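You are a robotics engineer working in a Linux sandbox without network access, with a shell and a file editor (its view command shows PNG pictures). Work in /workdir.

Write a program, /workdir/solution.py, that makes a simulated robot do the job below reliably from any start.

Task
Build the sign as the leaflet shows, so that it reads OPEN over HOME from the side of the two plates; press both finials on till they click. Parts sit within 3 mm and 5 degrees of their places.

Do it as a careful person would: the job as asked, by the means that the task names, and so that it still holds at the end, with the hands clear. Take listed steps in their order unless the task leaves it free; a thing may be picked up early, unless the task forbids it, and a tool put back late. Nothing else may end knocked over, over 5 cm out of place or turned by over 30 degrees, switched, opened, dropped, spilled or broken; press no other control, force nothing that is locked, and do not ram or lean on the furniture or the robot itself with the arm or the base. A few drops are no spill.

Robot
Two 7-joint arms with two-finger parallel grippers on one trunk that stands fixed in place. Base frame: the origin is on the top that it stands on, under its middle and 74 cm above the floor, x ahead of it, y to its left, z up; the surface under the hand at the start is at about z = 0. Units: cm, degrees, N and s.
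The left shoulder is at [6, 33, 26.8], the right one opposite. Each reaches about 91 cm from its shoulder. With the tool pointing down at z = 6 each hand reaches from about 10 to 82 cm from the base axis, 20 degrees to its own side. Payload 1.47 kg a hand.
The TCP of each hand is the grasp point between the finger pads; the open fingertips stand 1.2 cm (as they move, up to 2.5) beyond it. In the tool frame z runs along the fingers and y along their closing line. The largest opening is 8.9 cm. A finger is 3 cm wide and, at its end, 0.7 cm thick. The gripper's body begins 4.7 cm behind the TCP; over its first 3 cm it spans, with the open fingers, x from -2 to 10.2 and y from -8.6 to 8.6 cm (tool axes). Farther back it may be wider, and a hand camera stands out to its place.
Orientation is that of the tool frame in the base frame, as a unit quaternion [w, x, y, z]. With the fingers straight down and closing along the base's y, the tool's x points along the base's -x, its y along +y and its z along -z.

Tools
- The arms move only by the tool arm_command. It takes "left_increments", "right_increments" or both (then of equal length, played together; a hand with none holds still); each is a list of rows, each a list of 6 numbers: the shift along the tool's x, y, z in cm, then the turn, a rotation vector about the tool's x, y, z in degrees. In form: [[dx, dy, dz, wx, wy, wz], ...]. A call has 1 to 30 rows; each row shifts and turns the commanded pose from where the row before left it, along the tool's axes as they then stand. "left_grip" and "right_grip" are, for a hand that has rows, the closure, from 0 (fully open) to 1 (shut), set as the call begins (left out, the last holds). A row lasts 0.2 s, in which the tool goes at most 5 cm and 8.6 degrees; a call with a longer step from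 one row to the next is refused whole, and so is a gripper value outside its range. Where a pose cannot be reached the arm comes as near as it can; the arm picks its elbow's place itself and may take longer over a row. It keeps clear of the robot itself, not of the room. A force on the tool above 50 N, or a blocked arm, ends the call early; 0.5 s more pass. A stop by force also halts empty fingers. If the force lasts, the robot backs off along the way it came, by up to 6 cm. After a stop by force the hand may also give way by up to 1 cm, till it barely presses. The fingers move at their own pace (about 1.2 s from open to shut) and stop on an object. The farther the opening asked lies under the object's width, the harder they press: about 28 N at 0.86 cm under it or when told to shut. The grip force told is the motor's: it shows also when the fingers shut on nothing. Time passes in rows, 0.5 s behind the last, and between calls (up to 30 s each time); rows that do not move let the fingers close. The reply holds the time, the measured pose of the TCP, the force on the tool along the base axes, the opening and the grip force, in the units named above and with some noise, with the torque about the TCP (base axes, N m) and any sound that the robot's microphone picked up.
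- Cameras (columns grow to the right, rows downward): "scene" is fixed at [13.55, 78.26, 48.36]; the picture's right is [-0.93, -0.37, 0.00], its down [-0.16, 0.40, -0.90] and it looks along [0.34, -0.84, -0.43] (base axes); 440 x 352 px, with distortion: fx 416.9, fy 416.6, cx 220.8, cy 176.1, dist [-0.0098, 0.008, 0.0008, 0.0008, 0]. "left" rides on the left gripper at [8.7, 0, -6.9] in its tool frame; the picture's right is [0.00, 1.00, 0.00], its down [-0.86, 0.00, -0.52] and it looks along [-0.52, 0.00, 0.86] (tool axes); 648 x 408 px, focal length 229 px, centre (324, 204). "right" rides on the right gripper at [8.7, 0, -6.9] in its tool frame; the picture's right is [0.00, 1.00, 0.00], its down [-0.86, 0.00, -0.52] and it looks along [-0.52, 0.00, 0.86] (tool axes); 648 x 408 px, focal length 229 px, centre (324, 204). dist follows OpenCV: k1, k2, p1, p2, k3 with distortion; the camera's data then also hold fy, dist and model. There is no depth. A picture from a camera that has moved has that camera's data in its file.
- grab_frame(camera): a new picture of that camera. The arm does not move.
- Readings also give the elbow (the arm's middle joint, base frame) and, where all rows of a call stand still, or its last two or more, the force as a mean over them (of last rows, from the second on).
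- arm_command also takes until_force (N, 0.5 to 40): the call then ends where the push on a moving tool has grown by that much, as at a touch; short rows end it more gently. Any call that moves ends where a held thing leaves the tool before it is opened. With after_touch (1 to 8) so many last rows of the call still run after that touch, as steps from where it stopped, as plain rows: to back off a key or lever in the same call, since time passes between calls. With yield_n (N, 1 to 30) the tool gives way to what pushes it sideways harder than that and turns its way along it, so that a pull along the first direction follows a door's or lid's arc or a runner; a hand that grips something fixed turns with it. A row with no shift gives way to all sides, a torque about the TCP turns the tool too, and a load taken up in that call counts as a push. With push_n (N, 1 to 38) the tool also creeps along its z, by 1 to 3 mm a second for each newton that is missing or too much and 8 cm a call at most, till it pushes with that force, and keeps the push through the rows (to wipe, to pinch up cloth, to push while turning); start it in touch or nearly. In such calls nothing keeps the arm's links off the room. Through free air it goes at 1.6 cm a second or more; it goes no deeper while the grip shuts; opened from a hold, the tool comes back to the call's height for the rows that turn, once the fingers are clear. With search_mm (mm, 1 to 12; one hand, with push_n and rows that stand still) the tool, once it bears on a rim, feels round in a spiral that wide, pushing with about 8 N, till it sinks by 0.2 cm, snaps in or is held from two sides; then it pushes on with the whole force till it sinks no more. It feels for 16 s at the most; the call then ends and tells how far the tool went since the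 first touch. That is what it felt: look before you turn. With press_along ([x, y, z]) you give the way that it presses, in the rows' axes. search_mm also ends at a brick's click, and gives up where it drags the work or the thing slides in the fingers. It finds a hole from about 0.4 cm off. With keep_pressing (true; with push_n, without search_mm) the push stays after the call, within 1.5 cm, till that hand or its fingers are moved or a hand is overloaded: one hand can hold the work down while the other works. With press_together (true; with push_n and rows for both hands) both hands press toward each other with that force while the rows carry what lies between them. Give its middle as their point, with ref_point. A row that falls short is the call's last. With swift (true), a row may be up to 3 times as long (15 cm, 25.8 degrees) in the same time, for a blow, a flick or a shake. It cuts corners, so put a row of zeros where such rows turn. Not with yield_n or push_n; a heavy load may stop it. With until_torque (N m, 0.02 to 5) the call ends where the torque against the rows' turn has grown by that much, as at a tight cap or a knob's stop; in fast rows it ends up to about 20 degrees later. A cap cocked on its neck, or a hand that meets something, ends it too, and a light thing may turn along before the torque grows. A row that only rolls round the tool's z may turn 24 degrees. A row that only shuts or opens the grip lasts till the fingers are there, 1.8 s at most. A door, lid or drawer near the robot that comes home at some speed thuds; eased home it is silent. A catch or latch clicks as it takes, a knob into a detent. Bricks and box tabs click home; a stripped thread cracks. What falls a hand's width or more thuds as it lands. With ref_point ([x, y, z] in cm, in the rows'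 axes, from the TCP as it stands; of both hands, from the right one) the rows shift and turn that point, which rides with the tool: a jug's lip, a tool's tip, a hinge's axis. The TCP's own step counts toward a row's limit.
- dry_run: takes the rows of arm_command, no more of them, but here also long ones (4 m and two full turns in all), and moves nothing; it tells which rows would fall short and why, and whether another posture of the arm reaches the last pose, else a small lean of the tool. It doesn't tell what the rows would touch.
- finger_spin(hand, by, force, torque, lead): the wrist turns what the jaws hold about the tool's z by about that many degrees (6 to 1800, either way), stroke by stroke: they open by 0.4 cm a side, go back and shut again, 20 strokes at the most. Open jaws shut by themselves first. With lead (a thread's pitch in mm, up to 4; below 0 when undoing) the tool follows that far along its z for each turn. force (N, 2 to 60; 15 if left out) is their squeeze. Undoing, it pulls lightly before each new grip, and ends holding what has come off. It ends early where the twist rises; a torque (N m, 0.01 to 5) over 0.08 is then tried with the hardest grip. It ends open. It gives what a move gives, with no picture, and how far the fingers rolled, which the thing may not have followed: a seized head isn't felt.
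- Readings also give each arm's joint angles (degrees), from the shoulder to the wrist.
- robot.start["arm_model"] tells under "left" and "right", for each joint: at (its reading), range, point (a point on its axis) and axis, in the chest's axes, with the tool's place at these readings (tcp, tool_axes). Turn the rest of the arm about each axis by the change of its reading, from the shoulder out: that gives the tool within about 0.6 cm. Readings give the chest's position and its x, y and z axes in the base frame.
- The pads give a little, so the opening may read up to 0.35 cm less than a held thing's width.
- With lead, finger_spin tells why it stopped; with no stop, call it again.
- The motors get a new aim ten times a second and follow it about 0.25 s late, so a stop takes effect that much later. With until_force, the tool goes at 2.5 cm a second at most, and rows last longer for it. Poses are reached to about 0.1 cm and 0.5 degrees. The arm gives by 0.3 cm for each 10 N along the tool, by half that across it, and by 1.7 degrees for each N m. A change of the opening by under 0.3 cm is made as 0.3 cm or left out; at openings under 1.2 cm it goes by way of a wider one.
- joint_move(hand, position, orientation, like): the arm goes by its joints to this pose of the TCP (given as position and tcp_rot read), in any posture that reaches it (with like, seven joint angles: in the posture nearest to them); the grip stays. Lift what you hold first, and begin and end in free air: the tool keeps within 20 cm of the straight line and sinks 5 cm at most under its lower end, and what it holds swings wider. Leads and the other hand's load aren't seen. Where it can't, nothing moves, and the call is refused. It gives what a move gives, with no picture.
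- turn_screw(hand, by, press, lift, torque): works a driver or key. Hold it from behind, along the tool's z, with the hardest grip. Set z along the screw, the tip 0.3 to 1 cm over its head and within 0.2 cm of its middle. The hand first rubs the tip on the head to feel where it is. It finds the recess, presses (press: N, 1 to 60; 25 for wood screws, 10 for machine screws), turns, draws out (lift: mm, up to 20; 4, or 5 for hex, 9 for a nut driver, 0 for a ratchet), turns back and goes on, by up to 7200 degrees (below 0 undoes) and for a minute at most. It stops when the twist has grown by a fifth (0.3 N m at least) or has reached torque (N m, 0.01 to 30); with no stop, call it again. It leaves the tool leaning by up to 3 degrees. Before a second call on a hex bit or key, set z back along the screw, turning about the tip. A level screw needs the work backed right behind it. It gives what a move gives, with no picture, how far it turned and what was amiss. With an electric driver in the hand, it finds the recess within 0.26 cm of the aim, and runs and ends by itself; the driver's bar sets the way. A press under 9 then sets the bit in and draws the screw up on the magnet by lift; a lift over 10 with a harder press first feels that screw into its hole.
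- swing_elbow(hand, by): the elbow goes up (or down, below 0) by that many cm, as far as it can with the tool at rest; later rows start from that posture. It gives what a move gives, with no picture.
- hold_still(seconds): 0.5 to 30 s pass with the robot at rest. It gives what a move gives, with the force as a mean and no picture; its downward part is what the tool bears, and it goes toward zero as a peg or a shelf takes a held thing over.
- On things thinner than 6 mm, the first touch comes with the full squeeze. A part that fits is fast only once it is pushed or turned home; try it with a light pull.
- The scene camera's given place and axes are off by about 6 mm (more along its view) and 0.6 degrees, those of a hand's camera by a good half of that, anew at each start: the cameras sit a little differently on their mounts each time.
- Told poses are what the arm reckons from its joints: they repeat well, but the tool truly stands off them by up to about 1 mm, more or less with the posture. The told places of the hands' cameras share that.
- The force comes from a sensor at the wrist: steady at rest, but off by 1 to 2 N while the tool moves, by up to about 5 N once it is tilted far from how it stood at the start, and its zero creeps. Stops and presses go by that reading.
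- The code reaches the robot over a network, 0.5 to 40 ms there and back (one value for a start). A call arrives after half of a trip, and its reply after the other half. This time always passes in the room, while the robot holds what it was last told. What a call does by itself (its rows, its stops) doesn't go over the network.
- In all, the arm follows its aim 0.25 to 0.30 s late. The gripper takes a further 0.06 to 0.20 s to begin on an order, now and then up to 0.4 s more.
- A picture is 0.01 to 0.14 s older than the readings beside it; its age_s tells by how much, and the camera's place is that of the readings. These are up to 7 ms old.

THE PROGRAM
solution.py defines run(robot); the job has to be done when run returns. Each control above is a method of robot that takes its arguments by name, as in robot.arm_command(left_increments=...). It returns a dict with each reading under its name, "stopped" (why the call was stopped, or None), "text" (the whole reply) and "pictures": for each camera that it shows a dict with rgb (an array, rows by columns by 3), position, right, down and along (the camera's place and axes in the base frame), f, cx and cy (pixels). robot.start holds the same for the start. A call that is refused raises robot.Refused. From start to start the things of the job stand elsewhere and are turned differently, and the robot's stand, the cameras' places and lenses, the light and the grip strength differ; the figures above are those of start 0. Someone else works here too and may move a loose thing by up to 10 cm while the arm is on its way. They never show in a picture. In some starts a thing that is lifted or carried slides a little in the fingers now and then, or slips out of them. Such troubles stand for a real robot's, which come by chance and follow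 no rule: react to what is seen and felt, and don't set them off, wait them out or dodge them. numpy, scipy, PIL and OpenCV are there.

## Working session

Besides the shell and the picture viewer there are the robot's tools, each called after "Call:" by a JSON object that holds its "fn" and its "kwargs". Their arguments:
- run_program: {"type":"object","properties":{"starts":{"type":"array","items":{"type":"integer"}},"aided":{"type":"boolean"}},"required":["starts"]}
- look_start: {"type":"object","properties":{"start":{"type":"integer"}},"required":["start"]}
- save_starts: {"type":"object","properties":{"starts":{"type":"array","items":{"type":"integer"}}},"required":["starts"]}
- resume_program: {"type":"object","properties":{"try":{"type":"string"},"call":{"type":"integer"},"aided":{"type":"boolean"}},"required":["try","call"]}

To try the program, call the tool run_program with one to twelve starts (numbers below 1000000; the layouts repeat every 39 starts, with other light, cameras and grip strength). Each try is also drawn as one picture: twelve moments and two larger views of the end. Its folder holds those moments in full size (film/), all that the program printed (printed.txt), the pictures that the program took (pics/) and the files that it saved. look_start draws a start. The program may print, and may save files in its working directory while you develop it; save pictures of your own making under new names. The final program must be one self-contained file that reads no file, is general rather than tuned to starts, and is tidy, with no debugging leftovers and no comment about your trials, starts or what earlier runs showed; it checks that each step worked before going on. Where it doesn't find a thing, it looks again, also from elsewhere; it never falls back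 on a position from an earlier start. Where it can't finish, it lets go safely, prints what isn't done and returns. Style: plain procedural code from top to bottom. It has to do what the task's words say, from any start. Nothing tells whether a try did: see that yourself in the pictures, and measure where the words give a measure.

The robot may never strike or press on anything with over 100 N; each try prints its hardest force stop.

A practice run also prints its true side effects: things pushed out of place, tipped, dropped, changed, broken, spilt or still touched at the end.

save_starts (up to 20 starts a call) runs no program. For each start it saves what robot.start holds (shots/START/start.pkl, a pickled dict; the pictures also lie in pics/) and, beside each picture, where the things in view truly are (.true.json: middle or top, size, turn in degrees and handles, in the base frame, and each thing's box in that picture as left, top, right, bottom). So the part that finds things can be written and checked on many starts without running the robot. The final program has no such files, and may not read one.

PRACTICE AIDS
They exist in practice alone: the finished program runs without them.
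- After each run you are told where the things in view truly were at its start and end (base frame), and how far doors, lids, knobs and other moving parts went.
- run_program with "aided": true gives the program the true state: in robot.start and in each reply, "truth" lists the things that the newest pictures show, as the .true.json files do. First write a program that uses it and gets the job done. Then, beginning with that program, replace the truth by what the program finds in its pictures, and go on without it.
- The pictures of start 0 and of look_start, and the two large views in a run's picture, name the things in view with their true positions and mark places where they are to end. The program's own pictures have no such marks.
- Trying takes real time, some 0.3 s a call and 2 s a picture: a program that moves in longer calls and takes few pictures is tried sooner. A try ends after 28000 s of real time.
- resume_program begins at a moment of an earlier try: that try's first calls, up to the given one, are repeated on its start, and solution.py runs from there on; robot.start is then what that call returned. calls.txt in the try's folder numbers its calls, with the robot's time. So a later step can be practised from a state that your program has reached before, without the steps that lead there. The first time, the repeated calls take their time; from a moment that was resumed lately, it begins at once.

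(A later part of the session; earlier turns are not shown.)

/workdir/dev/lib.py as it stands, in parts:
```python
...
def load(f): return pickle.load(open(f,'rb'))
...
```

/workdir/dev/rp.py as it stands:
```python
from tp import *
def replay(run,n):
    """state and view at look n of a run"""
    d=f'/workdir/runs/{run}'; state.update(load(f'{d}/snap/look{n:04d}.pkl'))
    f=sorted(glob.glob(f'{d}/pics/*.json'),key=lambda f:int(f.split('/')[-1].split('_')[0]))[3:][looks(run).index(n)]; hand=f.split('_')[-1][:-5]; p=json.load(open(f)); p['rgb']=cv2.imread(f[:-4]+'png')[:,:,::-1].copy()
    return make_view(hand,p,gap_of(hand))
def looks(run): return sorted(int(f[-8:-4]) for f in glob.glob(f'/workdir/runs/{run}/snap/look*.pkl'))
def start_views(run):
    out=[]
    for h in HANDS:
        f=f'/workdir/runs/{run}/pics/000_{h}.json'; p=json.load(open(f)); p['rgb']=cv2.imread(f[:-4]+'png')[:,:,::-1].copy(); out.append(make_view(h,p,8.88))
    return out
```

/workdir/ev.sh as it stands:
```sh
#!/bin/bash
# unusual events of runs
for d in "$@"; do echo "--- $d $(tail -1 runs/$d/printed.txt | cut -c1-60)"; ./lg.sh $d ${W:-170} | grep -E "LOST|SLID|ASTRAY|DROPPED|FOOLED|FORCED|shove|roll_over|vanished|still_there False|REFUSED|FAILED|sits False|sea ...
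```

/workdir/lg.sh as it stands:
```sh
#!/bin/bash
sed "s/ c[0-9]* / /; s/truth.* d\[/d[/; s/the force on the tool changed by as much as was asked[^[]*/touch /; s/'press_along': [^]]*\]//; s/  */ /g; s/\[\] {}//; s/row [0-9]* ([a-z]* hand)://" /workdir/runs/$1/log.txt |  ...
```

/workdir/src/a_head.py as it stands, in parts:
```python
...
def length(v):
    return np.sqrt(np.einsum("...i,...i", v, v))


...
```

Call:
{"fn": "run_program", "kwargs": {"starts": [10,11,12,13,14,78,79,80,81,82], "aided": true}}

```text
start 10: the program ran to its end; ended at 1094 s after 489 calls; force stops 0; side effects: none; picture: runs/033_start10/film.png
truly, at the start (base frame, cm): sign plinth middle [39.3, -10.8, 1.5], turned -86.0 degrees; letter rail middle [27.9, -8.1, 1.1], turned -90.0 degrees; block letter middle [51.1, -14.7, 3.4], turned 15.0 degrees; block letter middle [5.7, 18.8, 3.4], turned -126.0 degrees; block letter middle [28.5, 14.2, 3.4], turned 62.0 degrees; block letter middle [11.9, -2.3, 3.4], turned -4.0 degrees; block letter middle [50.5, 8.8, 3.4], turned -80.0 degrees; block letter middle [33.5, 32.2, 3.4], turned 43.0 degrees; block letter middle [62.9, 22.3, 3.4], turned 123.0 degrees; block letter middle [37.0, 17.3, 3.4], turned -40.0 degrees; sign post middle [39.6, -38.0, 0.9], turned 77.0 degrees; sign post middle [48.9, -39.2, 0.9], turned 70.0 degrees; day plate middle [22.2, -33.8, 1.8], turned 143.0 degrees; time plate middle [21.6, -11.4, 1.8], turned 46.0 degrees; ball finial middle [59.4, -35.6, 1.3], turned -138.0 degrees; ball finial middle [65.8, -38.4, 1.3], turned -39.0 degrees
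truly, at the end (base frame, cm): 
{'only': [5, 6, 7], 'roll': [65]} Not done: rail, finial, finial, O, P, E, N, day, time

start 11: the program ran to its end; ended at 377 s after 169 calls; force stops 0; side effects: none; picture: runs/033_start11/film.png
truly, at the start (base frame, cm): sign plinth middle [39.0, -13.0, 1.5], turned -90.0 degrees; letter rail middle [24.2, -17.7, 1.1], turned -94.0 degrees; block letter middle [15.6, 18.5, 3.4], turned 104.0 degrees; block letter middle [51.0, 20.3, 3.4], turned -148.0 degrees; block letter middle [33.2, 11.6, 3.4], turned -171.0 degrees; block letter middle [49.7, 3.8, 3.4], turned 164.0 degrees; block letter middle [39.1, 12.3, 3.4], turned -112.0 degrees; block letter middle [28.6, 25.5, 3.4], turned 124.0 degrees; block letter middle [47.9, 10.6, 3.4], turned -82.0 degrees; block letter middle [43.4, 19.5, 3.4], turned 57.0 degrees; sign post middle [40.4, -40.6, 0.9], turned 97.0 degrees; sign post middle [45.4, -43.9, 0.9], turned 90.0 degrees; day plate middle [52.3, -41.6, 1.8], turned 69.0 degrees; time plate middle [32.2, -36.9, 1.8], turned 45.0 degrees; ball finial middle [49.6, -20.3, 1.3], turned 60.0 degrees; ball finial middle [21.8, -39.4, 1.3], turned 65.0 degrees
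truly, at the end (base frame, cm): sign plinth middle [39.0, -13.0, 1.5], turned -90.0 degrees; letter rail middle [40.6, -13.0, 11.9], turned -90.0 degrees; block letter middle [15.6, 18.5, 3.4], turned 104.0 degrees; block letter middle [51.0, 20.3, 3.4], turned -148.0 degrees; block letter middle [33.2, 11.6, 3.4], turned -171.0 degrees; block letter middle [49.7, 3.8, 3.4], turned 164.0 degrees; block letter middle [39.1, 12.3, 3.4], turned -112.0 degrees; block letter middle [28.6, 25.5, 3.4], turned 124.0 degrees; block letter middle [47.9, 10.6, 3.4], turned -82.0 degrees; block letter middle [43.4, 19.5, 3.4], turned 57.0 degrees; sign post middle [40.6, 2.0, 7.9], turned 0.0 degrees; sign post middle [40.6, -28.0, 7.9], turned -90.0 degrees; day plate middle [52.3, -41.6, 1.8], turned 69.0 degrees; time plate middle [32.2, -36.9, 1.8], turned 45.0 degrees; ball finial middle [49.6, -20.3, 1.3], turned 60.0 degrees; ball finial middle [21.5, -39.2, 1.3], turned 135.0 degrees
{'only': [5, 6, 7], 'roll': [65, 140]} The sign is built.

start 12: the program ran to its end; ended at 945 s after 422 calls; force stops 0; side effects: none; picture: runs/033_start12/film.png
truly, at the start (base frame, cm): sign plinth middle [37.0, -3.2, 1.5], turned -89.0 degrees; letter rail middle [26.2, -5.0, 1.1], turned -90.0 degrees; block letter middle [47.0, 27.7, 3.4], turned -150.0 degrees; block letter middle [25.9, 20.8, 3.4], turned 176.0 degrees; block letter middle [41.0, 28.2, 3.4], turned -74.0 degrees; block letter middle [38.1, 21.2, 3.4], turned -102.0 degrees; block letter middle [18.9, 25.7, 3.4], turned 65.0 degrees; block letter middle [31.9, 28.6, 3.4], turned 56.0 degrees; block letter middle [48.0, 8.0, 3.4], turned -104.0 degrees; block letter middle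 [15.3, 19.1, 3.4], turned 138.0 degrees; sign post middle [50.8, -26.1, 0.9], turned 102.0 degrees; sign post middle [46.1, -29.9, 0.9], turned 90.0 degrees; day plate middle [18.5, -9.7, 1.8], turned -68.0 degrees; time plate middle [39.6, -29.1, 1.8], turned -180.0 degrees; ball finial middle [20.6, -26.1, 1.3], turned 57.0 degrees; ball finial middle [52.0, -37.5, 1.3], turned -158.0 degrees
truly, at the end (base frame, cm): sign plinth middle [37.0, -3.2, 1.5], turned -89.0 degrees; letter rail middle [18.0, -2.0, 1.1], turned -90.0 degrees; block letter middle [38.5, 6.2, 4.8], turned -89.0 degrees; block letter middle [38.6, -0.1, 4.8], turned -89.0 degrees; block letter middle [41.0, 28.2, 3.4], turned -74.0 degrees; block letter middle [38.1, 21.2, 3.4], turned -102.0 degrees; block letter middle [18.9, 25.7, 3.4], turned 65.0 degrees; block letter middle [31.9, 28.6, 3.4], turned 56.0 degrees; block letter middle [48.0, 8.0, 3.4], turned -104.0 degrees; block letter middle [15.3, 19.1, 3.4], turned 138.0 degrees; sign post middle [50.8, -26.1, 0.9], turned 102.0 degrees; sign post middle [46.1, -29.9, 0.9], turned 90.0 degrees; day plate middle [33.3, 1.3, 3.2], turned -89.0 degrees; time plate middle [33.5, -10.2, 3.2], turned 91.0 degrees; ball finial middle [20.3, -25.9, 1.3], turned 127.0 degrees; ball finial middle [52.0, -37.5, 1.3], turned -158.0 degrees
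{'only': [1, 2, 14, 15], 'seatdrop': {'red': 1, 'green': 1}} The sign is built.

start 13: the program ran to its end; ended at 789 s after 419 calls; force stops 0; side effects: none; picture: runs/033_start13/film.png
truly, at the start (base frame, cm): sign plinth middle [39.0, -13.0, 1.5], turned -90.0 degrees; letter rail middle [27.3, -8.5, 1.1], turned -90.0 degrees; block letter middle [49.3, -11.5, 3.4], turned -130.0 degrees; block letter middle [17.8, 6.5, 3.4], turned -15.0 degrees; block letter middle [36.5, 12.1, 3.4], turned -94.0 degrees; block letter middle [49.8, 9.2, 3.4], turned 103.0 degrees; block letter middle [41.5, 17.7, 3.4], turned 39.0 degrees; block letter middle [15.9, -8.7, 3.4], turned 155.0 degrees; block letter middle [49.8, 18.4, 3.4], turned 96.0 degrees; block letter middle [34.4, 20.7, 3.4], turned -22.0 degrees; sign post middle [39.0, -42.5, 0.9], turned 89.0 degrees; sign post middle [52.9, -42.3, 0.9], turned 100.0 degrees; day plate middle [21.0, -19.5, 1.8], turned 111.0 degrees; time plate middle [51.1, -19.4, 1.8], turned 96.0 degrees; ball finial middle [26.8, -47.1, 1.3], turned -116.0 degrees; ball finial middle [25.9, -37.5, 1.3], turned 99.0 degrees
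truly, at the end (base frame, cm): sign plinth middle [39.0, -13.0, 1.5], turned -90.0 degrees; letter rail middle [27.3, -8.5, 1.1], turned -90.0 degrees; block letter middle [40.6, -3.6, 4.8], turned -90.0 degrees; block letter middle [40.6, -9.9, 4.8], turned 90.0 degrees; block letter middle [40.6, -16.0, 4.8], turned 90.0 degrees; block letter middle [46.2, 11.9, 3.4], turned 150.0 degrees; block letter middle [41.5, 17.7, 3.4], turned 39.0 degrees; block letter middle [15.9, -8.7, 3.4], turned 155.0 degrees; block letter middle [40.6, -22.2, 4.8], turned -90.0 degrees; block letter middle [34.4, 20.7, 3.4], turned -22.0 degrees; sign post middle [40.0, 28.0, 0.9], turned 60.0 degrees; sign post middle [52.9, -42.3, 0.9], turned 100.0 degrees; day plate middle [21.0, -19.5, 1.8], turned 111.0 degrees; time plate middle [51.1, -19.4, 1.8], turned 96.0 degrees; ball finial middle [26.8, -47.1, 1.3], turned -116.0 degrees; ball finial middle [25.9, -37.5, 1.3], turned 99.0 degrees
{'only': [1, 2, 3, 4, 5, 14], 'slide': 0.4} Not done: post, post, rail, finial, finial, O, P, E, N, day, time

start 14: the program ran to its end; ended at 802 s after 347 calls; force stops 0; side effects: none; picture: runs/033_start14/film.png
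truly, at the start (base frame, cm): sign plinth middle [38.5, -16.3, 1.5], turned -90.0 degrees; letter rail middle [26.9, -19.7, 1.1], turned -91.0 degrees; block letter middle [54.1, 19.6, 3.4], turned -35.0 degrees; block letter middle [45.9, 22.7, 3.4], turned -82.0 degrees; block letter middle [32.0, 11.0, 3.4], turned -121.0 degrees; block letter middle [20.4, 17.3, 3.4], turned -145.0 degrees; block letter middle [49.3, -9.1, 3.4], turned 109.0 degrees; block letter middle [38.6, 9.7, 3.4], turned -46.0 degrees; block letter middle [21.7, 3.3, 3.4], turned 28.0 degrees; block letter middle [20.4, 27.1, 3.4], turned -39.0 degrees; sign post middle [40.0, -43.5, 0.9], turned 90.0 degrees; sign post middle [55.1, -41.9, 0.9], turned 109.0 degrees; time plate middle [13.2, -13.5, 1.8], turned -22.0 degrees; ball finial middle [35.1, -41.4, 1.3], turned -124.0 degrees; ball finial middle [49.6, -27.6, 1.3], turned -15.0 degrees; sign leaflet middle [64.3, -12.2, 13.3], turned -89.0 degrees
truly, at the end (base frame, cm): sign plinth middle [38.5, -16.3, 1.5], turned -90.0 degrees; letter rail middle [40.1, -16.2, 11.9], turned 90.0 degrees; block letter middle [54.1, 19.6, 3.4], turned -35.0 degrees; block letter middle [45.9, 22.7, 3.4], turned -82.0 degrees; block letter middle [32.0, 11.0, 3.4], turned -121.0 degrees; block letter middle [20.4, 17.3, 3.4], turned -145.0 degrees; block letter middle [49.3, -9.1, 3.4], turned 109.0 degrees; block letter middle [38.6, 9.7, 3.4], turned -46.0 degrees; block letter middle [21.7, 3.3, 3.4], turned 28.0 degrees; block letter middle [20.4, 27.1, 3.4], turned -39.0 degrees; sign post middle [40.0, -1.3, 7.9], turned -90.0 degrees; sign post middle [40.3, -31.3, 7.9], turned 0.0 degrees; day plate middle [18.9, -35.4, 1.8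], turned -72.0 degrees; time plate middle [13.2, -13.5, 1.8], turned -22.0 degrees; ball finial middle [35.4, -41.6, 1.3], turned -53.0 degrees; ball finial middle [49.5, -28.0, 1.3], turned -86.0 degrees
{'only': [5, 6, 7], 'drop': {'rail': 1, 'post': 1}} The sign is built.

start 78: the program ran to its end; ended at 1000 s after 548 calls; force stops 0; side effects: none; picture: runs/033_start78/film.png
truly, at the start (base frame, cm): sign plinth middle [38.2, -3.4, 1.5], turned -90.0 degrees; letter rail middle [16.0, -2.5, 1.1], turned 70.0 degrees; block letter middle [64.5, 31.0, 3.4], turned -32.0 degrees; block letter middle [49.1, 15.0, 3.4], turned 109.0 degrees; block letter middle [43.0, 31.4, 3.4], turned 48.0 degrees; block letter middle [40.7, 22.1, 3.4], turned 58.0 degrees; block letter middle [12.0, 19.1, 3.4], turned 26.0 degrees; block letter middle [54.2, 34.1, 3.4], turned 34.0 degrees; block letter middle [19.9, 25.8, 3.4], turned -89.0 degrees; block letter middle [48.8, 4.6, 3.4], turned -7.0 degrees; sign post middle [39.2, -30.0, 0.9], turned 108.0 degrees; sign post middle [46.0, -31.6, 0.9], turned 101.0 degrees; day plate middle [33.5, -33.0, 1.8], turned -90.0 degrees; time plate middle [27.5, -38.6, 1.8], turned -177.0 degrees; ball finial middle [58.6, -30.6, 1.3], turned 13.0 degrees; ball finial middle [21.4, -28.3, 1.3], turned 132.0 degrees
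truly, at the end (base frame, cm): sign plinth middle [38.2, -3.4, 1.5], turned -90.0 degrees; letter rail middle [39.8, -3.4, 11.9], turned -90.0 degrees; block letter middle [39.8, 5.8, 4.8], turned 90.0 degrees; block letter middle [39.8, -0.3, 4.8], turned 90.0 degrees; block letter middle [39.8, -6.6, 4.8], turned 90.0 degrees; block letter middle [39.8, -12.7, 4.8], turned -90.0 degrees; block letter middle [39.8, 5.9, 14.8], turned 90.0 degrees; block letter middle [39.8, -0.4, 14.8], turned -89.0 degrees; block letter middle [39.8, -6.6, 14.8], turned -89.0 degrees; block letter middle [39.8, -12.8, 14.8], turned -90.0 degrees; sign post middle [39.8, 11.6, 7.9], turned 0.0 degrees; sign post middle [39.9, -18.4, 7.9], turned 0.0 degrees; day plate middle [34.6, 1.1, 3.2], turned 90.0 degrees; time plate middle [34.6, -10.4, 3.2], turned -90.0 degrees; ball finial middle [39.8, 11.6, 14.8], turned 180.0 degrees; ball finial middle [39.9, -18.4, 14.8], turned -15.0 degrees
{} The sign is built.

start 79: the program ran to its end; ended at 875 s after 460 calls; force stops 0; side effects: none; picture: runs/033_start79/film.png
truly, at the start (base frame, cm): sign plinth middle [39.1, -16.3, 1.5], turned 93.0 degrees; letter rail middle [27.1, -11.6, 1.1], turned -92.0 degrees; block letter middle [15.4, -10.0, 3.4], turned 47.0 degrees; block letter middle [44.2, 16.7, 3.4], turned 83.0 degrees; block letter middle [34.5, 28.2, 3.4], turned -112.0 degrees; block letter middle [55.6, 15.4, 3.4], turned -157.0 degrees; block letter middle [53.7, 26.7, 3.4], turned 86.0 degrees; block letter middle [23.3, 11.6, 3.4], turned -84.0 degrees; block letter middle [37.2, 11.0, 3.4], turned 81.0 degrees; block letter middle [23.9, 18.0, 3.4], turned -32.0 degrees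; sign post middle [39.1, -44.2, 0.9], turned 93.0 degrees; sign post middle [49.5, -39.2, 0.9], turned 89.0 degrees; day plate middle [21.0, -27.9, 1.8], turned 81.0 degrees; time plate middle [29.4, -47.7, 1.8], turned 12.0 degrees; ball finial middle [18.6, -41.0, 1.3], turned -111.0 degrees; ball finial middle [59.0, -40.5, 1.3], turned -172.0 degrees
truly, at the end (base frame, cm): sign plinth middle [39.1, -16.3, 1.5], turned 93.0 degrees; letter rail middle [37.5, -16.4, 11.9], turned -87.0 degrees; block letter middle [38.0, -25.6, 4.8], turned 94.0 degrees; block letter middle [38.1, -25.7, 14.8], turned -86.0 degrees; block letter middle [37.3, -13.3, 4.8], turned -87.0 degrees; block letter middle [36.9, -7.1, 4.8], turned 94.0 degrees; block letter middle [37.7, -19.4, 4.8], turned -87.0 degrees; block letter middle [37.7, -19.5, 14.8], turned 93.0 degrees; block letter middle [38.5, 5.0, 1.1], turned 1.0 degrees; block letter middle [23.9, 18.0, 3.4], turned -32.0 degrees; sign post middle [36.6, -1.4, 7.9], turned 3.0 degrees; sign post middle [38.4, -31.4, 7.9], turned -177.0 degrees; day plate middle [21.0, -27.9, 1.8], turned 81.0 degrees; time plate middle [29.4, -47.7, 1.8], turned 12.0 degrees; ball finial middle [36.6, -1.4, 14.8], turned 19.0 degrees; ball finial middle [38.4, -31.4, 14.8], turned -11.0 degrees
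{} Not done: E, N, day, time

start 80: the program ran to its end; ended at 778 s after 473 calls; force stops 0; side effects: none; picture: runs/033_start80/film.png
truly, at the start (base frame, cm): sign plinth middle [40.4, 5.8, 1.5], turned -92.0 degrees; letter rail middle [14.9, 6.7, 1.1], turned -74.0 degrees; block letter middle [42.9, 32.4, 3.4], turned -102.0 degrees; block letter middle [24.4, 29.8, 3.4], turned 10.0 degrees; block letter middle [29.5, 44.0, 3.4], turned -20.0 degrees; block letter middle [28.1, 1.8, 3.4], turned -127.0 degrees; block letter middle [26.1, 21.6, 3.4], turned -115.0 degrees; block letter middle [51.3, 34.9, 3.4], turned -106.0 degrees; block letter middle [23.2, 40.0, 3.4], turned 46.0 degrees; block letter middle [51.3, 12.5, 3.4], turned -97.0 degrees; sign post middle [52.0, -20.5, 0.9], turned 96.0 degrees; sign post middle [42.4, -24.1, 0.9], turned 87.0 degrees; day plate middle [35.0, -27.9, 1.8], turned 115.0 degrees; time plate middle [27.1, -11.4, 1.8], turned 162.0 degrees; ball finial middle [64.9, -24.0, 1.3], turned 151.0 degrees; ball finial middle [13.9, -21.9, 1.3], turned 25.0 degrees
truly, at the end (base frame, cm): sign plinth middle [40.4, 5.8, 1.5], turned -92.0 degrees; letter rail middle [42.0, 5.7, 11.9], turned 89.0 degrees; block letter middle [42.2, 15.1, 4.8], turned 88.0 degrees; block letter middle [42.3, 15.0, 14.8], turned 89.0 degrees; block letter middle [41.9, 2.7, 4.8], turned -92.0 degrees; block letter middle [41.7, -3.6, 4.8], turned -92.0 degrees; block letter middle [42.0, 8.8, 4.8], turned 88.0 degrees; block letter middle [42.1, 8.8, 14.8], turned -92.0 degrees; block letter middle [42.0, 2.6, 14.8], turned -92.0 degrees; block letter middle [41.8, -3.6, 14.8], turned -91.0 degrees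; sign post middle [41.6, -9.3, 7.9], turned 89.0 degrees; sign post middle [42.4, 20.7, 7.9], turned -91.0 degrees; day plate middle [36.9, 10.3, 3.2], turned 88.0 degrees; time plate middle [36.6, -1.1, 3.2], turned 88.0 degrees; ball finial middle [42.4, 20.7, 14.8], turned -147.0 degrees; ball finial middle [41.6, -9.3, 14.8], turned 162.0 degrees
{} The sign is built.

start 81: the program ran to its end; ended at 493 s after 233 calls; force stops 0; side effects: none; picture: runs/033_start81/film.png
truly, at the start (base frame, cm): sign plinth middle [31.7, 1.1, 1.5], turned -89.0 degrees; letter rail middle [16.4, -3.8, 1.1], turned 105.0 degrees; block letter middle [14.0, 24.2, 3.4], turned 106.0 degrees; block letter middle [20.8, 20.7, 3.4], turned -82.0 degrees; block letter middle [47.9, 40.7, 3.4], turned 109.0 degrees; block letter middle [44.4, 12.8, 3.4], turned -19.0 degrees; block letter middle [26.4, 27.0, 3.4], turned -57.0 degrees; block letter middle [46.7, 28.9, 3.4], turned 167.0 degrees; block letter middle [24.2, 41.0, 3.4], turned 23.0 degrees; block letter middle [40.4, 34.6, 3.4], turned 100.0 degrees; sign post middle [31.8, -28.2, 0.9], turned 78.0 degrees; sign post middle [40.0, -26.7, 0.9], turned 82.0 degrees; day plate middle [52.1, -31.7, 1.8], turned -143.0 degrees; time plate middle [45.2, 0.9, 1.8], turned 126.0 degrees; ball finial middle [47.0, -22.6, 1.3], turned -178.0 degrees; ball finial middle [21.4, -24.2, 1.3], turned -34.0 degrees
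truly, at the end (base frame, cm): sign plinth middle [31.7, 1.1, 1.5], turned -89.0 degrees; letter rail middle [16.4, -3.8, 1.1], turned 105.0 degrees; block letter middle [7.0, 21.7, 0.8], turned 61.0 degrees; block letter middle [20.8, 20.7, 3.4], turned -82.0 degrees; block letter middle [47.9, 40.7, 3.4], turned 109.0 degrees; block letter middle [44.4, 12.8, 3.4], turned -19.0 degrees; block letter middle [26.4, 27.0, 3.4], turned -57.0 degrees; block letter middle [46.7, 28.9, 3.4], turned 167.0 degrees; block letter middle [24.2, 41.0, 3.4], turned 23.0 degrees; block letter middle [40.4, 34.6, 3.4], turned 100.0 degrees; sign post middle [31.8, -28.2, 0.9], turned 78.0 degrees; sign post middle [40.0, -26.7, 0.9], turned 82.0 degrees; day plate middle [52.1, -31.7, 1.8], turned -143.0 degrees; time plate middle [45.2, 0.9, 1.8], turned 126.0 degrees; ball finial middle [47.0, -22.6, 1.3], turned -178.0 degrees; ball finial middle [21.4, -24.2, 1.3], turned -34.0 degrees
{} Not done: H, O, M, E, post, post, rail, finial, finial, O, P, E, N, day, time

start 82: the program ran to its end; ended at 1109 s after 575 calls; force stops 0; side effects: none; picture: runs/033_start82/film.png
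truly, at the start (base frame, cm): sign plinth middle [39.1, -2.0, 1.5], turned -89.0 degrees; letter rail middle [13.3, -7.6, 1.1], turned 93.0 degrees; block letter middle [50.4, -7.4, 3.4], turned 175.0 degrees; block letter middle [30.8, 34.1, 3.4], turned 42.0 degrees; block letter middle [22.8, 5.1, 3.4], turned -48.0 degrees; block letter middle [14.5, 15.0, 3.4], turned -113.0 degrees; block letter middle [51.0, 8.8, 3.4], turned -91.0 degrees; block letter middle [31.6, 20.2, 3.4], turned 41.0 degrees; block letter middle [20.6, 35.7, 3.4], turned -139.0 degrees; block letter middle [27.5, -11.2, 3.4], turned -16.0 degrees; sign post middle [39.3, -32.8, 0.9], turned 92.0 degrees; sign post middle [50.1, -34.1, 0.9], turned 104.0 degrees; day plate middle [34.0, -34.8, 1.8], turned 86.0 degrees; time plate middle [26.5, -28.7, 1.8], turned 64.0 degrees; ball finial middle [49.3, -14.7, 1.3], turned 122.0 degrees; ball finial middle [62.4, -37.6, 1.3], turned 122.0 degrees
truly, at the end (base frame, cm): sign plinth middle [39.1, -2.0, 1.5], turned -89.0 degrees; letter rail middle [40.7, -2.0, 11.9], turned -89.0 degrees; block letter middle [40.6, 7.3, 4.8], turned -90.0 degrees; block letter middle [40.6, 1.2, 4.8], turned -90.0 degrees; block letter middle [40.7, -5.0, 4.8], turned 91.0 degrees; block letter middle [40.8, -11.3, 4.8], turned -89.0 degrees; block letter middle [40.6, 7.3, 14.8], turned -89.0 degrees; block letter middle [40.7, 1.1, 14.8], turned -89.0 degrees; block letter middle [40.7, -5.1, 14.8], turned -89.0 degrees; block letter middle [40.9, -11.2, 14.8], turned -89.0 degrees; sign post middle [40.5, 13.0, 7.9], turned 1.0 degrees; sign post middle [40.9, -16.9, 7.9], turned 91.0 degrees; day plate middle [35.4, 2.5, 3.2], turned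 91.0 degrees; time plate middle [35.5, -9.0, 3.2], turned 90.0 degrees; ball finial middle [40.9, -16.9, 14.8], turned 76.0 degrees; ball finial middle [40.5, 13.0, 14.8], turned -180.0 degrees
{} The sign is built.
```

```bash
cd /workdir; W=150 X="sits False|find_sign|move_over .* True" ./ev.sh 033_start79 033_start81 033_start78 033_start80 033_start82
```

```text
--- 033_start79 {} Not done: E, N, day, time
215 t433 still_there False post 0.02 [28.41 20.86 0.9 ] d[-7.93 3.77 -0. ] yaw 131.0 tilt 90
417 t781 vanished E 0.04 [37.24 11.04 -0. ] d[ 1.26 -6.04 -2.35] yaw 1.0 tilt 87
459 t863 move_over E False
459 t863 clear_round E False
459 t863 shove E False
--- 033_start81 {} Not done: H, O, M, E, post, post, rail, finial, finial, O
44 t97 DROPPED H
44 t97 holding LOST H gap 0.0 at [15.28 20.07 15.09]
59 t132 give_up_load None
64 t173 REFUSED joint_move it found no way there; nothing moved
71 t180 travel FAILED right [ 79.9 13. 3.8 121.5 20.6 41.7 -83.1] -> [ 86.56 19. -2.76 115.09 22.24 42.31 -83.81]
71 t180 REFUSED joint_move it found no way there; nothing moved
78 t220 travel FAILED right [ 76.5 12.9 7.3 121.6 19.5 41.6 -82.2] -> [ 86.56 19. -2.76 115.09 22.24 42.31 -83.81]
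78 t220 REFUSED joint_move it found no way there; nothing moved
85 t258 travel FAILED right [ 81.9 13. 1.6 121.2 21.3 42.4 -83.6] -> [ 86.56 19. -2.76 115.09 22.24 42.31 -83.81]
85 t258 REFUSED joint_move it found no way there; nothing moved
92 t296 travel FAILED right [ 78.4 13.1 5.4 121.3 20.2 41.9 -82.8] -> [ 86.56 19. -2.76 115.09 22.24 42.31 -83.81]
92 t296 REFUSED joint_move it found no way there; nothing moved
99 t334 travel FAILED right [ 79.5 12.9 4.2 121.5 20.6 42. -83. ] -> [ 86.56 19. -2.76 115.09 22.24 42.31 -83.81]
99 t334 REFUSED joint_move it found no way there; nothing moved
106 t371 travel FAILED right [ 79.9 12.8 3.8 121.7 20.9 41.6 -83.4] -> [ 86.56 19. -2.76 115.09 22.24 42.31 -83.81]
106 t371 REFUSED joint_move it found no way there; nothing moved
113 t408 travel FAILED right [ 76.6 13. 7.3 121.5 19.5 41.7 -82.3] -> [ 86.56 19. -2.76 115.09 22.24 42.31 -83.81]
113 t408 REFUSED joint_move it found no way there; nothing moved
120 t447 travel FAILED right [ 81.8 13. 1.9 121.2 21.2 42.3 -83.6] -> [ 86.56 19. -2.76 115.09 22.24 42.31 -83.81]
120 t447 REFUSED joint_move it found no way there; nothing moved
127 t486 travel FAILED right [ 75.4 9.1 3. 117.4 11.6 51.3 -94.9] -> [ 86.56 19. -2.76 115.09 22.24 42.31 -83.81]
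127 t486 REFUSED joint_move it found no way there; nothing moved
--- 033_start78 {} The sign is built.
214 t429 still_there False rail 0.41 [16.09 -2.31 -0. ] d[-0.79 -7.49 0. ] yaw 71.0 tilt 0
397 t724 arm_command r {'right_grip': 0.7337078651685394} stop: None [20.0, 21.14, 18.53] F [0.0, 0.1, 0.4] gap 2.32 ['heard: thud'] {'heard': 'thud'}
398 t726 DROPPED E
398 t726 holding LOST E gap 0.0 at [20.11 21.05 18.5 ]
416 t769 give_up_load None
--- 033_start80 {} The sign is built.
162 t306 REFUSED joint_move it found no way there; nothing moved
--- 033_start82 {} The sign is built.
76 t154 arm_command l {'left_grip': 0.7337078651685394} stop: None [50.95, 8.86, 15.1] F [0.2, 0.0, -0.2] gap 2.35 ['heard: thud'] {'heard': 'thud'}
77 t156 DROPPED O
77 t156 holding LOST O gap 0.0 at [51.02 8.87 15.05]
90 t186 locate 5v m1 O MISSING
92 t220 give_up_load None
219 t454 shut_in_by ['O']
228 t486 still_there False O 0.00 [50.2 9.76 0.72] d[-0.02 0.11 -0.02] yaw -83.0 tilt 61
247 t520 locate 5v m1 O MISSING
251 t557 shut_in_by ['O']
262 t603 REFUSED joint_move it found no way there; nothing moved
332 t727 still_there False finial 0.15 [ 48.38 -13.22 1.15] d[2.45 7.57 0. ] yaw -179.0 tilt 91
434 t901 see_held 0.68 moved [-0.15 -0.01 0.33][ 0. -0.1 -0. ] SLID d[ 0.03 -0.07 0.32] yaw -89.0 tilt 0
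440 t907 feel_in False
```

```bash
cd /workdir; W=150 X="sits False|find_sign" ./ev.sh 033_start10 033_start11 033_start12 033_start13 033_start14
```

```text
--- 033_start10 {'only': [5, 6, 7], 'roll': [65]} Not done: rail, finial, fi
44 t118 see_held 0.52 moved [ 0.25 0. -0.21][0. 0.9 0.1] SLID d[-0.03 0.27 -0.09] yaw -62.0 tilt 90
64 t148 still_there False post 0.41 [ 51.64 -31.9 0.9 ] d[ 1.59 4.14 -0. ] yaw 71.0 tilt 90
96 t196 move_over rail False
115 t226 move_over rail True
115 t226 FORCED ROLL 65 True
156 t361 move_over rail True
233 t466 feel_onto_pins False
319 t573 locate 4v m1 rail MISSING
323 t604 shut_in_by ['rail']
323 t604 move_over rail False
343 t665 move_over rail True
356 t694 locate 5v m2 rail MISSING
389 t777 locate 18v m1 rail MISSING
389 t777 locate 18v m2 rail MISSING
421 t864 locate 31v m2 rail MISSING
421 t864 roll_over rail True
453 t942 locate 13v m2 rail MISSING
487 t1061 locate 27v m2 rail MISSING
--- 033_start11 {'only': [5, 6, 7], 'roll': [65, 140]} The sign is built.
78 t187 move_over post True
100 t219 move_over rail False
116 t247 move_over rail True
116 t247 FORCED ROLL 65 True
129 t269 move_over rail False
129 t269 FORCED ROLL 140 False
--- 033_start12 {'only': [1, 2, 14, 15], 'seatdrop': {'red': 1, 'green': 1}}
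104 t197 DROPPED at seat day
104 t197 holding LOST day gap 0.0 at [30.28 -0.45 11.77]
117 t222 give_up_load None
117 t222 move_over day False
137 t274 move_over rail True
137 t274 clear_round day True
137 t274 move_over day False
153 t303 move_over rail True
153 t303 clear_round day True
153 t303 move_over day False
169 t334 move_over rail True
169 t334 clear_round day True
169 t334 move_over day False
185 t366 move_over rail True
185 t366 clear_round day True
185 t366 move_over day False
185 t366 clear_round day False
202 t424 shove day True
211 t444 holding LOST day gap 0.0 at [29.56 17.67 12.99]
224 t469 give_up_load None
241 t523 move_over day True
303 t620 DROPPED at seat time
303 t620 holding LOST time gap 0.0 at [ 31.58 -12.14 11.51]
317 t643 locate 4v m1 time MISSING
319 t672 give_up_load None
319 t672 shut_in_by ['time']
332 t721 holding LOST time gap 0.0 at [ 34.99 -12.5 11.41]
346 t745 locate 4v m1 time MISSING
348 t772 give_up_load None
348 t772 move_over time True
348 t772 shut_in_by ['time']
369 t832 move_over time True
--- 033_start13 {'only': [1, 2, 3, 4, 5, 14], 'slide': 0.4} Not done: post, 
40 t89 FOOLED
40 t89 see_held 0.13 moved [-0.02 -0.01 0.01][-0. -0. -0.] ASTRAY d[ 0.01 0.07 -1.88] yaw -130.0 tilt 0
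42 t93 see_held 0.13 moved [ 0.02 0.01 -0. ][-0. 0.1 0. ] ASTRAY d[ 0.1 0.08 -1.93] yaw 90.0 tilt 0
60 t125 give_up_load None
98 t198 FOOLED
98 t198 see_held 0.54 moved [-0.02 0.01 1.16][-0. 0.1 0. ] SLID d[-0.23 -0.06 -1.51] yaw -15.0 tilt 0
101 t202 see_held 0.63 moved [ 0.13 -0. 0.42][ 0. 0. -0.] SLID d[-0.05 -0.02 -1.04] yaw -90.0 tilt 0
107 t208 feel_in False
110 t210 see_held 0.81 moved [ 0.44 -0.02 0.27][ 0. 4. -0.1] SLID d[-0.1 -0.63 -1.24] yaw -90.0 tilt 0
116 t215 feel_in False
119 t221 see_held 0.68 moved [-0.56 -0. 0.34][ 0. -7.5 -0. ] SLID ASTRAY d[-0.6 -0.02 -0.89] yaw -180.0 tilt 5
132 t244 give_up_load None
200 t376 FOOLED
200 t376 see_held 0.39 moved [0.62 0.01 1.59][-0.1 0. 0. ] SLID d[ 0.06 -0.55 -1.32] yaw -90.0 tilt 0
206 t383 feel_in False
210 t392 see_held 0.78 moved [-0.65 -0.02 1.31][ 0.1 -0.2 -0. ] SLID ASTRAY d[ 0.11 -0.03 0.03] yaw 150.0 tilt 0
223 t416 give_up_load None
234 t442 FOOLED
234 t442 see_held 0.60 moved [0.52 0.03 1.37][-0.1 0. 0.1] SLID d[-0.03 0.49 -1.22] yaw 97.0 tilt 1
237 t450 see_held 0.70 moved [-0.59 -0.01 1.18][ 0. -0.6 -0. ] SLID d[ 0.08 0.08 -0.05] yaw -90.0 tilt 0
261 t499 FOOLED
261 t499 see_held 0.81 moved [ 0.06 -0.01 1.78][-0. 0.8 -0. ] SLID d[0.05 0.05 0.02] yaw 176.0 tilt 90
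270 t517 move_over post True
277 t533 still_there False post 0.00 [43.12 33.37 0.9 ] d[0.11 0.28 0. ] yaw 60.0 tilt 90
296 t567 still_there False post 0.00 [43.08 33.56 0.9 ] d[ 0.09 0.11 -0. ] yaw 60.0 tilt 90
312 t595 still_there False post 0.00 [43.06 33.51 0.9 ] d[0.12 0.16 0. ] yaw 60.0 tilt 90
328 t624 still_there False post 0.00 [43.07 33.55 0.9 ] d[0.1 0.13 0. ] yaw 60.0 tilt 90
344 t653 still_there False post 0.00 [43.06 33.52 0.9 ] d[0.11 0.16 0. ] yaw 60.0 tilt 90
359 t681 still_there False post 0.00 [43.07 33.55 0.9 ] d[ 0.11 0.12 -0. ] yaw 60.0 tilt 90
375 t710 still_there False post 0.00 [43.07 33.55 0.9 ] d[0.11 0.12 0. ] yaw 60.0 tilt 90
391 t739 still_there False post 0.00 [43.05 33.5 0.9 ] d[0.12 0.17 0. ] yaw 60.0 tilt 90
408 t770 still_there False post 0.00 [43.08 33.54 0.9 ] d[0.1 0.13 0. ] yaw 60.0 tilt 90
--- 033_start14 {'only': [5, 6, 7], 'drop': {'rail': 1, 'post': 1}} The sign
46 t122 arm_command r {'right_grip': 0.6887640449438203} stop: None [55.02, -41.52, 14.23] F [0.0, 0.2, 0.0] gap 2.82 ['heard: thud'] {'heard': 'thud'
47 t124 DROPPED post
47 t124 holding LOST post gap 0.0 at [ 55.08 -41.61 14.25]
60 t144 give_up_load None
72 t183 arm_command r {'right_grip': 0.6887640449438203} stop: None [40.13, -44.74, 14.98] F [-0.3, 0.2, 0.0] gap 2.82 ['heard: thud'] {'heard': 'thud
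73 t186 DROPPED post
73 t186 holding LOST post gap 0.0 at [ 40.16 -44.8 14.96]
86 t208 give_up_load None
86 t208 move_over post True
190 t440 DROPPED rail
190 t440 holding LOST rail gap 0.0 at [ 26.86 -19.38 11.69]
203 t463 give_up_load None
215 t502 see_held 0.01 moved [-0.02 0. 0.02][ 0. -0. -0.] ASTRAY d[-0.17 -1.3 -0.07] yaw -96.0 tilt 90
217 t504 see_held -0.01 moved [-0.02 -0. -0. ][-0. 0. 0.] ASTRAY d[-0.17 -1.34 -0.04] yaw -96.0 tilt 90
230 t523 locate 4v m0 rail MISSING
232 t533 give_up_load None
232 t533 move_over rail True
244 t563 roll_over rail True
256 t604 see_held 0.05 moved [-0.01 -0. 0.01][-0. -0. 0.] ASTRAY d[-0.06 -0.04 0.03] yaw -96.0 tilt 90
258 t605 see_held 0.06 moved [-0. 0. 0.][ 0. -0. 0.] ASTRAY d[ 0.02 -0.02 0.07] yaw -96.0 tilt 90
271 t624 locate 4v m0 rail MISSING
273 t633 give_up_load None
273 t633 move_over rail True
285 t661 roll_over rail True
302 t708 move_over rail True
316 t733 roll_over rail True
330 t774 see_held 0.75 moved [ 0.35 0. -0.25][-0. 0.8 -0.1] SLID d[-0.02 -0.02 0.01] yaw -119.0 tilt 1
```

```bash
cd /workdir; ./lg.sh 033_start79 200 | awk '$1>=375 && $1<=460' | grep -v "see_sign\|above\|arm_command . {'until" | cut -c1-190; cd dev; export OMP_NUM_THREADS=1 OPENBLAS_NUM_THREADS=1; python3 - <<'E'
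from rp import *
R='033_start79'; last=None
for n in looks(R):
    s=load(f'/workdir/runs/{R}/snap/look{n:04d}.pkl')
    for t in s['tr'] or []:
        if t['name']=='block letter' and length(np.array(t['centre'][:2])-(37.5,8))<5 and t['centre'][2]<4:
            k=(tuple(t['centre']),t['tilt'])
            if k!=last: print(n,s['reading']['clock'],k)
            last=k; ln=n
    if 395<n<420: print('   ',n,ln)
E
```

```text
375 t717 see_held 0.49 moved [-0. 0. 0.02][-0. 0. 0.] d[-0.21 0.01 0.01] yaw 18.0 tilt 0
381 t724 feel_in True
385 t729 sits True finial 0.65 [ 0. 0.01 -0.02][-0.2 0. -0. ] d[-0.11 0.13 0.1 ] yaw 19.0 tilt 0
385 t729 confirm finial True
385 t729 === STEP 10 O
385 t729 plan_carry O left cost 0.4 grip [-0. -0. 6.19][ 0. 180. 0.] out [0. 0. 8.]
391 t743 still_there True O 0.77 [44.13 16.7 -0. ] d[ 0.07 0. -0.05] yaw 83.0 tilt 0
393 t744 still_there True O 0.69 [44.15 16.69 -0. ] d[ 0.05 0.01 -0.05] yaw 83.0 tilt 0
395 t746 still_there True O 0.74 [44.17 16.68 -0. ] d[ 0.03 0.02 -0.05] yaw 83.0 tilt 0
398 t750 see_held 0.63 moved [-0.03 0.01 0.01][-0. -0.1 0. ] d[-0.05 0.04 0. ] yaw 82.0 tilt 0
398 t750 take O True
400 t753 see_held 0.54 moved [0. 0. 0.03][-0. -0.2 -0. ] d[ 0.05 -0.13 0.07] yaw -86.0 tilt 0
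406 t760 feel_in True
413 t772 sits True O 0.52 [-0.01 -0.02 -0.07][-0.1 -0.3 -0.1] d[-0.1 0.03 -0.05] yaw -86.0 tilt 0
413 t772 confirm O True
413 t772 === STEP 11 P
413 t772 plan_carry P right cost 0.0 grip [ 0. -0. 6.19][ -0. -180. 0.] out [0. 0. 8.]
417 t781 vanished E 0.04 [37.24 11.04 -0. ] d[ 1.26 -6.04 -2.35] yaw 1.0 tilt 87
417 t781 still_there True P 0.76 [23.41 11.62 0. ] d[-0.11 -0.02 -0.05] yaw -84.0 tilt 0
432 t806 locate 4v m0 E[61.3 43.2 -0. ]0.38/13
432 t806 locate 4v m0 E[61.6 43.4 -0. ]0.38/8
432 t806 find_again ['E'] True near [23.38 11.63 3.45] fallen 0
432 t806 take P False
432 t806 plan_carry P left cost 0.4 grip [ 0.18 -0. 6.51][-178.5 0. 23.5] out [0. 0. 8.]
435 t830 still_there True P 0.84 [23.35 11.7 0. ] d[-0.05 -0.1 -0.05] yaw -84.0 tilt 0
437 t831 still_there True P 0.76 [23.37 11.71 0. ] d[-0.07 -0.11 -0.05] yaw -84.0 tilt 0
439 t833 still_there True P 0.75 [23.38 11.72 0. ] d[-0.08 -0.12 -0.05] yaw -84.0 tilt 0
442 t836 see_held 0.70 moved [-0.02 0.01 0.01][-0.1 -0. 0. ] d[-0.06 -0.07 0.02] yaw -84.0 tilt 0
442 t836 take P True
445 t842 see_held 0.47 moved [-0.02 -0.02 0.02][ 0.1 0. -0. ] d[ 0.01 -0.06 -0.03] yaw 93.0 tilt 0
451 t849 feel_in True
459 t863 sits True P 0.65 [ 0.01 -0.02 0.01][ 0.1 -0.1 -0.2] d[-0.16 0.02 -0.05] yaw 93.0 tilt 0
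459 t863 confirm P True
459 t863 === STEP 12 E
459 t863 plan_carry E none
459 t863 stopovers up [0. 0. 1.] 24 0.0
459 t863 plan_carry E none
459 t863 plan_carry E none
459 t863 move_over E False
459 t863 clear_round E False
459 t863 shove E False
460 t875 END
3 13.5 ((37.2, 11.0, 3.4), 0)
264 535.8 ((38.5, 5.0, 1.1), 87)
    398 398
    400 400
    402 402
    404 404
    413 413
    417 417
```

View /workdir/runs/033_start79/film.png

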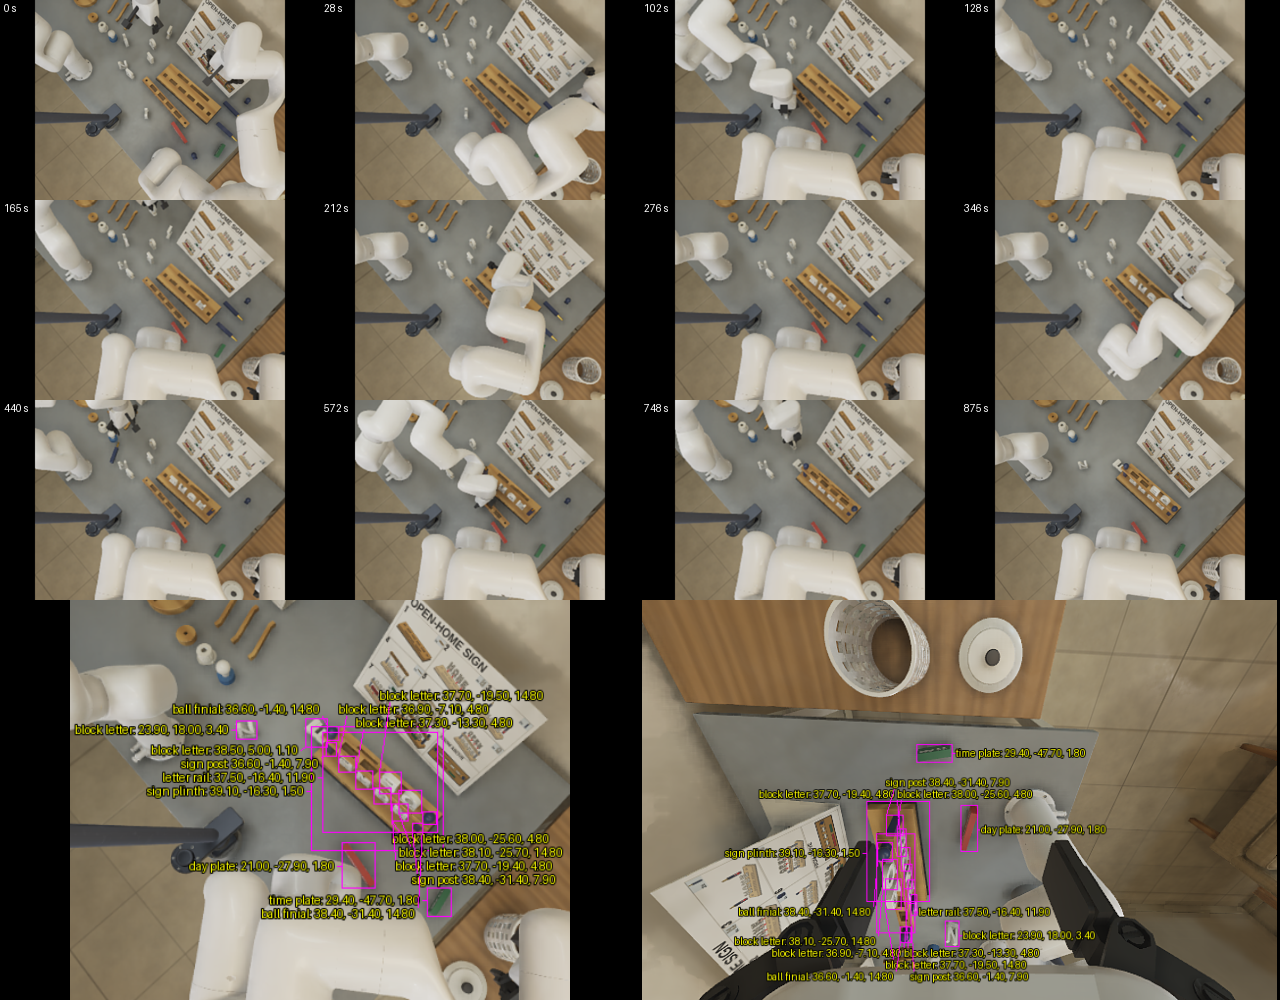

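```bash
cd /workdir; ./lg.sh 033_start79 200 | awk '$1>=196 && $1<=268' | grep -v "see_sign\|above\|stopovers" | cut -c1-170; cd dev; export OMP_NUM_THREADS=1 OPENBLAS_NUM_THREADS=1; python3 - <<'E'
from rp import *
R='033_start79'
for n in looks(R):
  if 225<n<266:
    s=load(f'/workdir/runs/{R}/snap/look{n:04d}.pkl')
    print(n,[(t['centre'],t['tilt']) for t in s['tr'] or [] if t['name']=='block letter' and length(np.array(t['centre'][:2])-(37.5,8))<5 and t['centre'][2]<4],end='; ')
E
```

```text
197 t387 see_held 0.46 moved [-0.02 0.01 0.05][ 0. -0.1 -0.2] d[-0.2 -0.01 0.08] yaw -111.0 tilt 90
197 t387 take post True
202 t397 see_held 0.55 moved [-0.01 -0.01 0.02][-0. 0.2 0.2] d[-0.07 0.02 0.03] yaw -129.0 tilt 90
203 t397 arm_command r {'until_force': 3} stop: None [33.31, 23.99, 3.96] F [0.0, -0.2, -0.5] gap 1.8 
204 t400 arm_command r {'until_force': 3} stop:  touch [33.53, 23.85, 2.79] F [-0.4, -0.6, 0.7] gap 1.8 [] {'stopped in row 8 (right hand)': "the force on the tool change
206 t404 put_down True
206 t404 move_over post True
206 t404 plan_carry post left cost 4.6 grip [-2.29 -0. 6.42][ -0. 120. -0.] out [0. 0. 8.]
213 t432 still_there True post 0.82 [28.41 20.86 0.9 ] d[-0.03 -0.03 -0. ] yaw -150.0 tilt 90
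215 t433 still_there False post 0.02 [28.41 20.86 0.9 ] d[-7.93 3.77 -0. ] yaw 131.0 tilt 90
230 t457 locate 4v m0 post[20.6 24.5 0.9]0.76/410
230 t457 find_again ['post'] True near [34. 24. 0.9] fallen 0
230 t457 take post False
230 t457 plan_carry post none
230 t457 plan_carry post right cost 2.0 grip [-1.85 -0. 6. ][ 0. 90. 0.] out [0. 0. 8.]
230 t457 plan_carry post right cost 2.0 grip [-1.85 -0. 6. ][ 0. 90. 0.] out [0. 0. 8.]
233 t480 still_there True post 0.78 [20.65 24.42 0.9 ] d[-0.09 0.06 0. ] yaw -149.0 tilt 90
235 t481 still_there True post 0.71 [20.67 24.47 0.9 ] d[-0.1 0.02 0. ] yaw -149.0 tilt 90
237 t484 still_there True post 0.77 [20.76 24.55 0.9 ] d[-0.2 -0.06 0. ] yaw -149.0 tilt 90
240 t487 see_held 0.86 moved [-0.04 -0. 0.08][-0. -0.6 -0. ] d[-0.18 -0.06 -0.02] yaw -119.0 tilt 90
240 t487 take post True
243 t492 see_held 0.61 moved [-0.02 0. 0.01][-0. 0. -0.] d[-0.14 0.04 0.01] yaw 50.0 tilt 91
244 t492 arm_command r {'until_force': 3} stop: None [34.12, 24.51, 3.99] F [-0.1, 0.1, -0.4] gap 1.8 
245 t494 arm_command r {'until_force': 3} stop:  touch [34.15, 24.53, 2.81] F [-0.2, -0.3, 0.5] gap 1.8 [] {'stopped in row 8 (right hand)': "the force on the tool change
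247 t499 put_down True
247 t499 move_over post True
247 t499 plan_carry post left cost 4.2 grip [-2.29 0. 6.42][ 0. 120. 0.] out [0. 0. 8.]
254 t523 still_there True post 0.85 [37.14 29.79 0.9 ] d[-0.05 -0.03 -0. ] yaw 60.0 tilt 90
256 t524 still_there True post 0.85 [37.1 29.79 0.9 ] d[-0.01 -0.02 0. ] yaw 60.0 tilt 90
258 t526 still_there True post 0.80 [37.11 29.82 0.9 ] d[-0.02 -0.06 0. ] yaw 60.0 tilt 90
261 t530 see_held 0.86 moved [ 0.03 -0.01 0.02][ 0.1 0.2 -0.1] d[-0.03 0.01 0.05] yaw -32.0 tilt 90
261 t530 take post True
264 t536 see_held 0.86 moved [-0.03 0. -0. ][-0. 0.1 0.1] d[ 0.02 -0.07 0.01] yaw 4.0 tilt 2
265 t536 arm_command l {'until_force': 5} stop: None [34.35, -1.58, 10.68] F [0.6, -1.2, 0.1] gap 1.8 
267 t537 arm_command l {'until_force': 5} stop: None [34.31, -1.59, 9.78] F [0.8, -1.4, -0.3] gap 1.8 
230 [([37.2, 11.0, 3.4], 0)]; 233 [([37.2, 11.0, 3.4], 0)]; 235 [([37.2, 11.0, 3.4], 0)]; 237 [([37.2, 11.0, 3.4], 0)]; 240 [([37.2, 11.0, 3.4], 0)]; 243 [([37.2, 11.0, 3.4], 0)]; 254 [([37.2, 11.0, 3.4], 0)]; 256 [([37.2, 11.0, 3.4], 0)]; 258 [([37.2, 11.0, 3.4], 0)]; 261 [([37.2, 11.0, 3.4], 0)]; 264 [([38.5, 5.0, 1.1], 87)]; 
```

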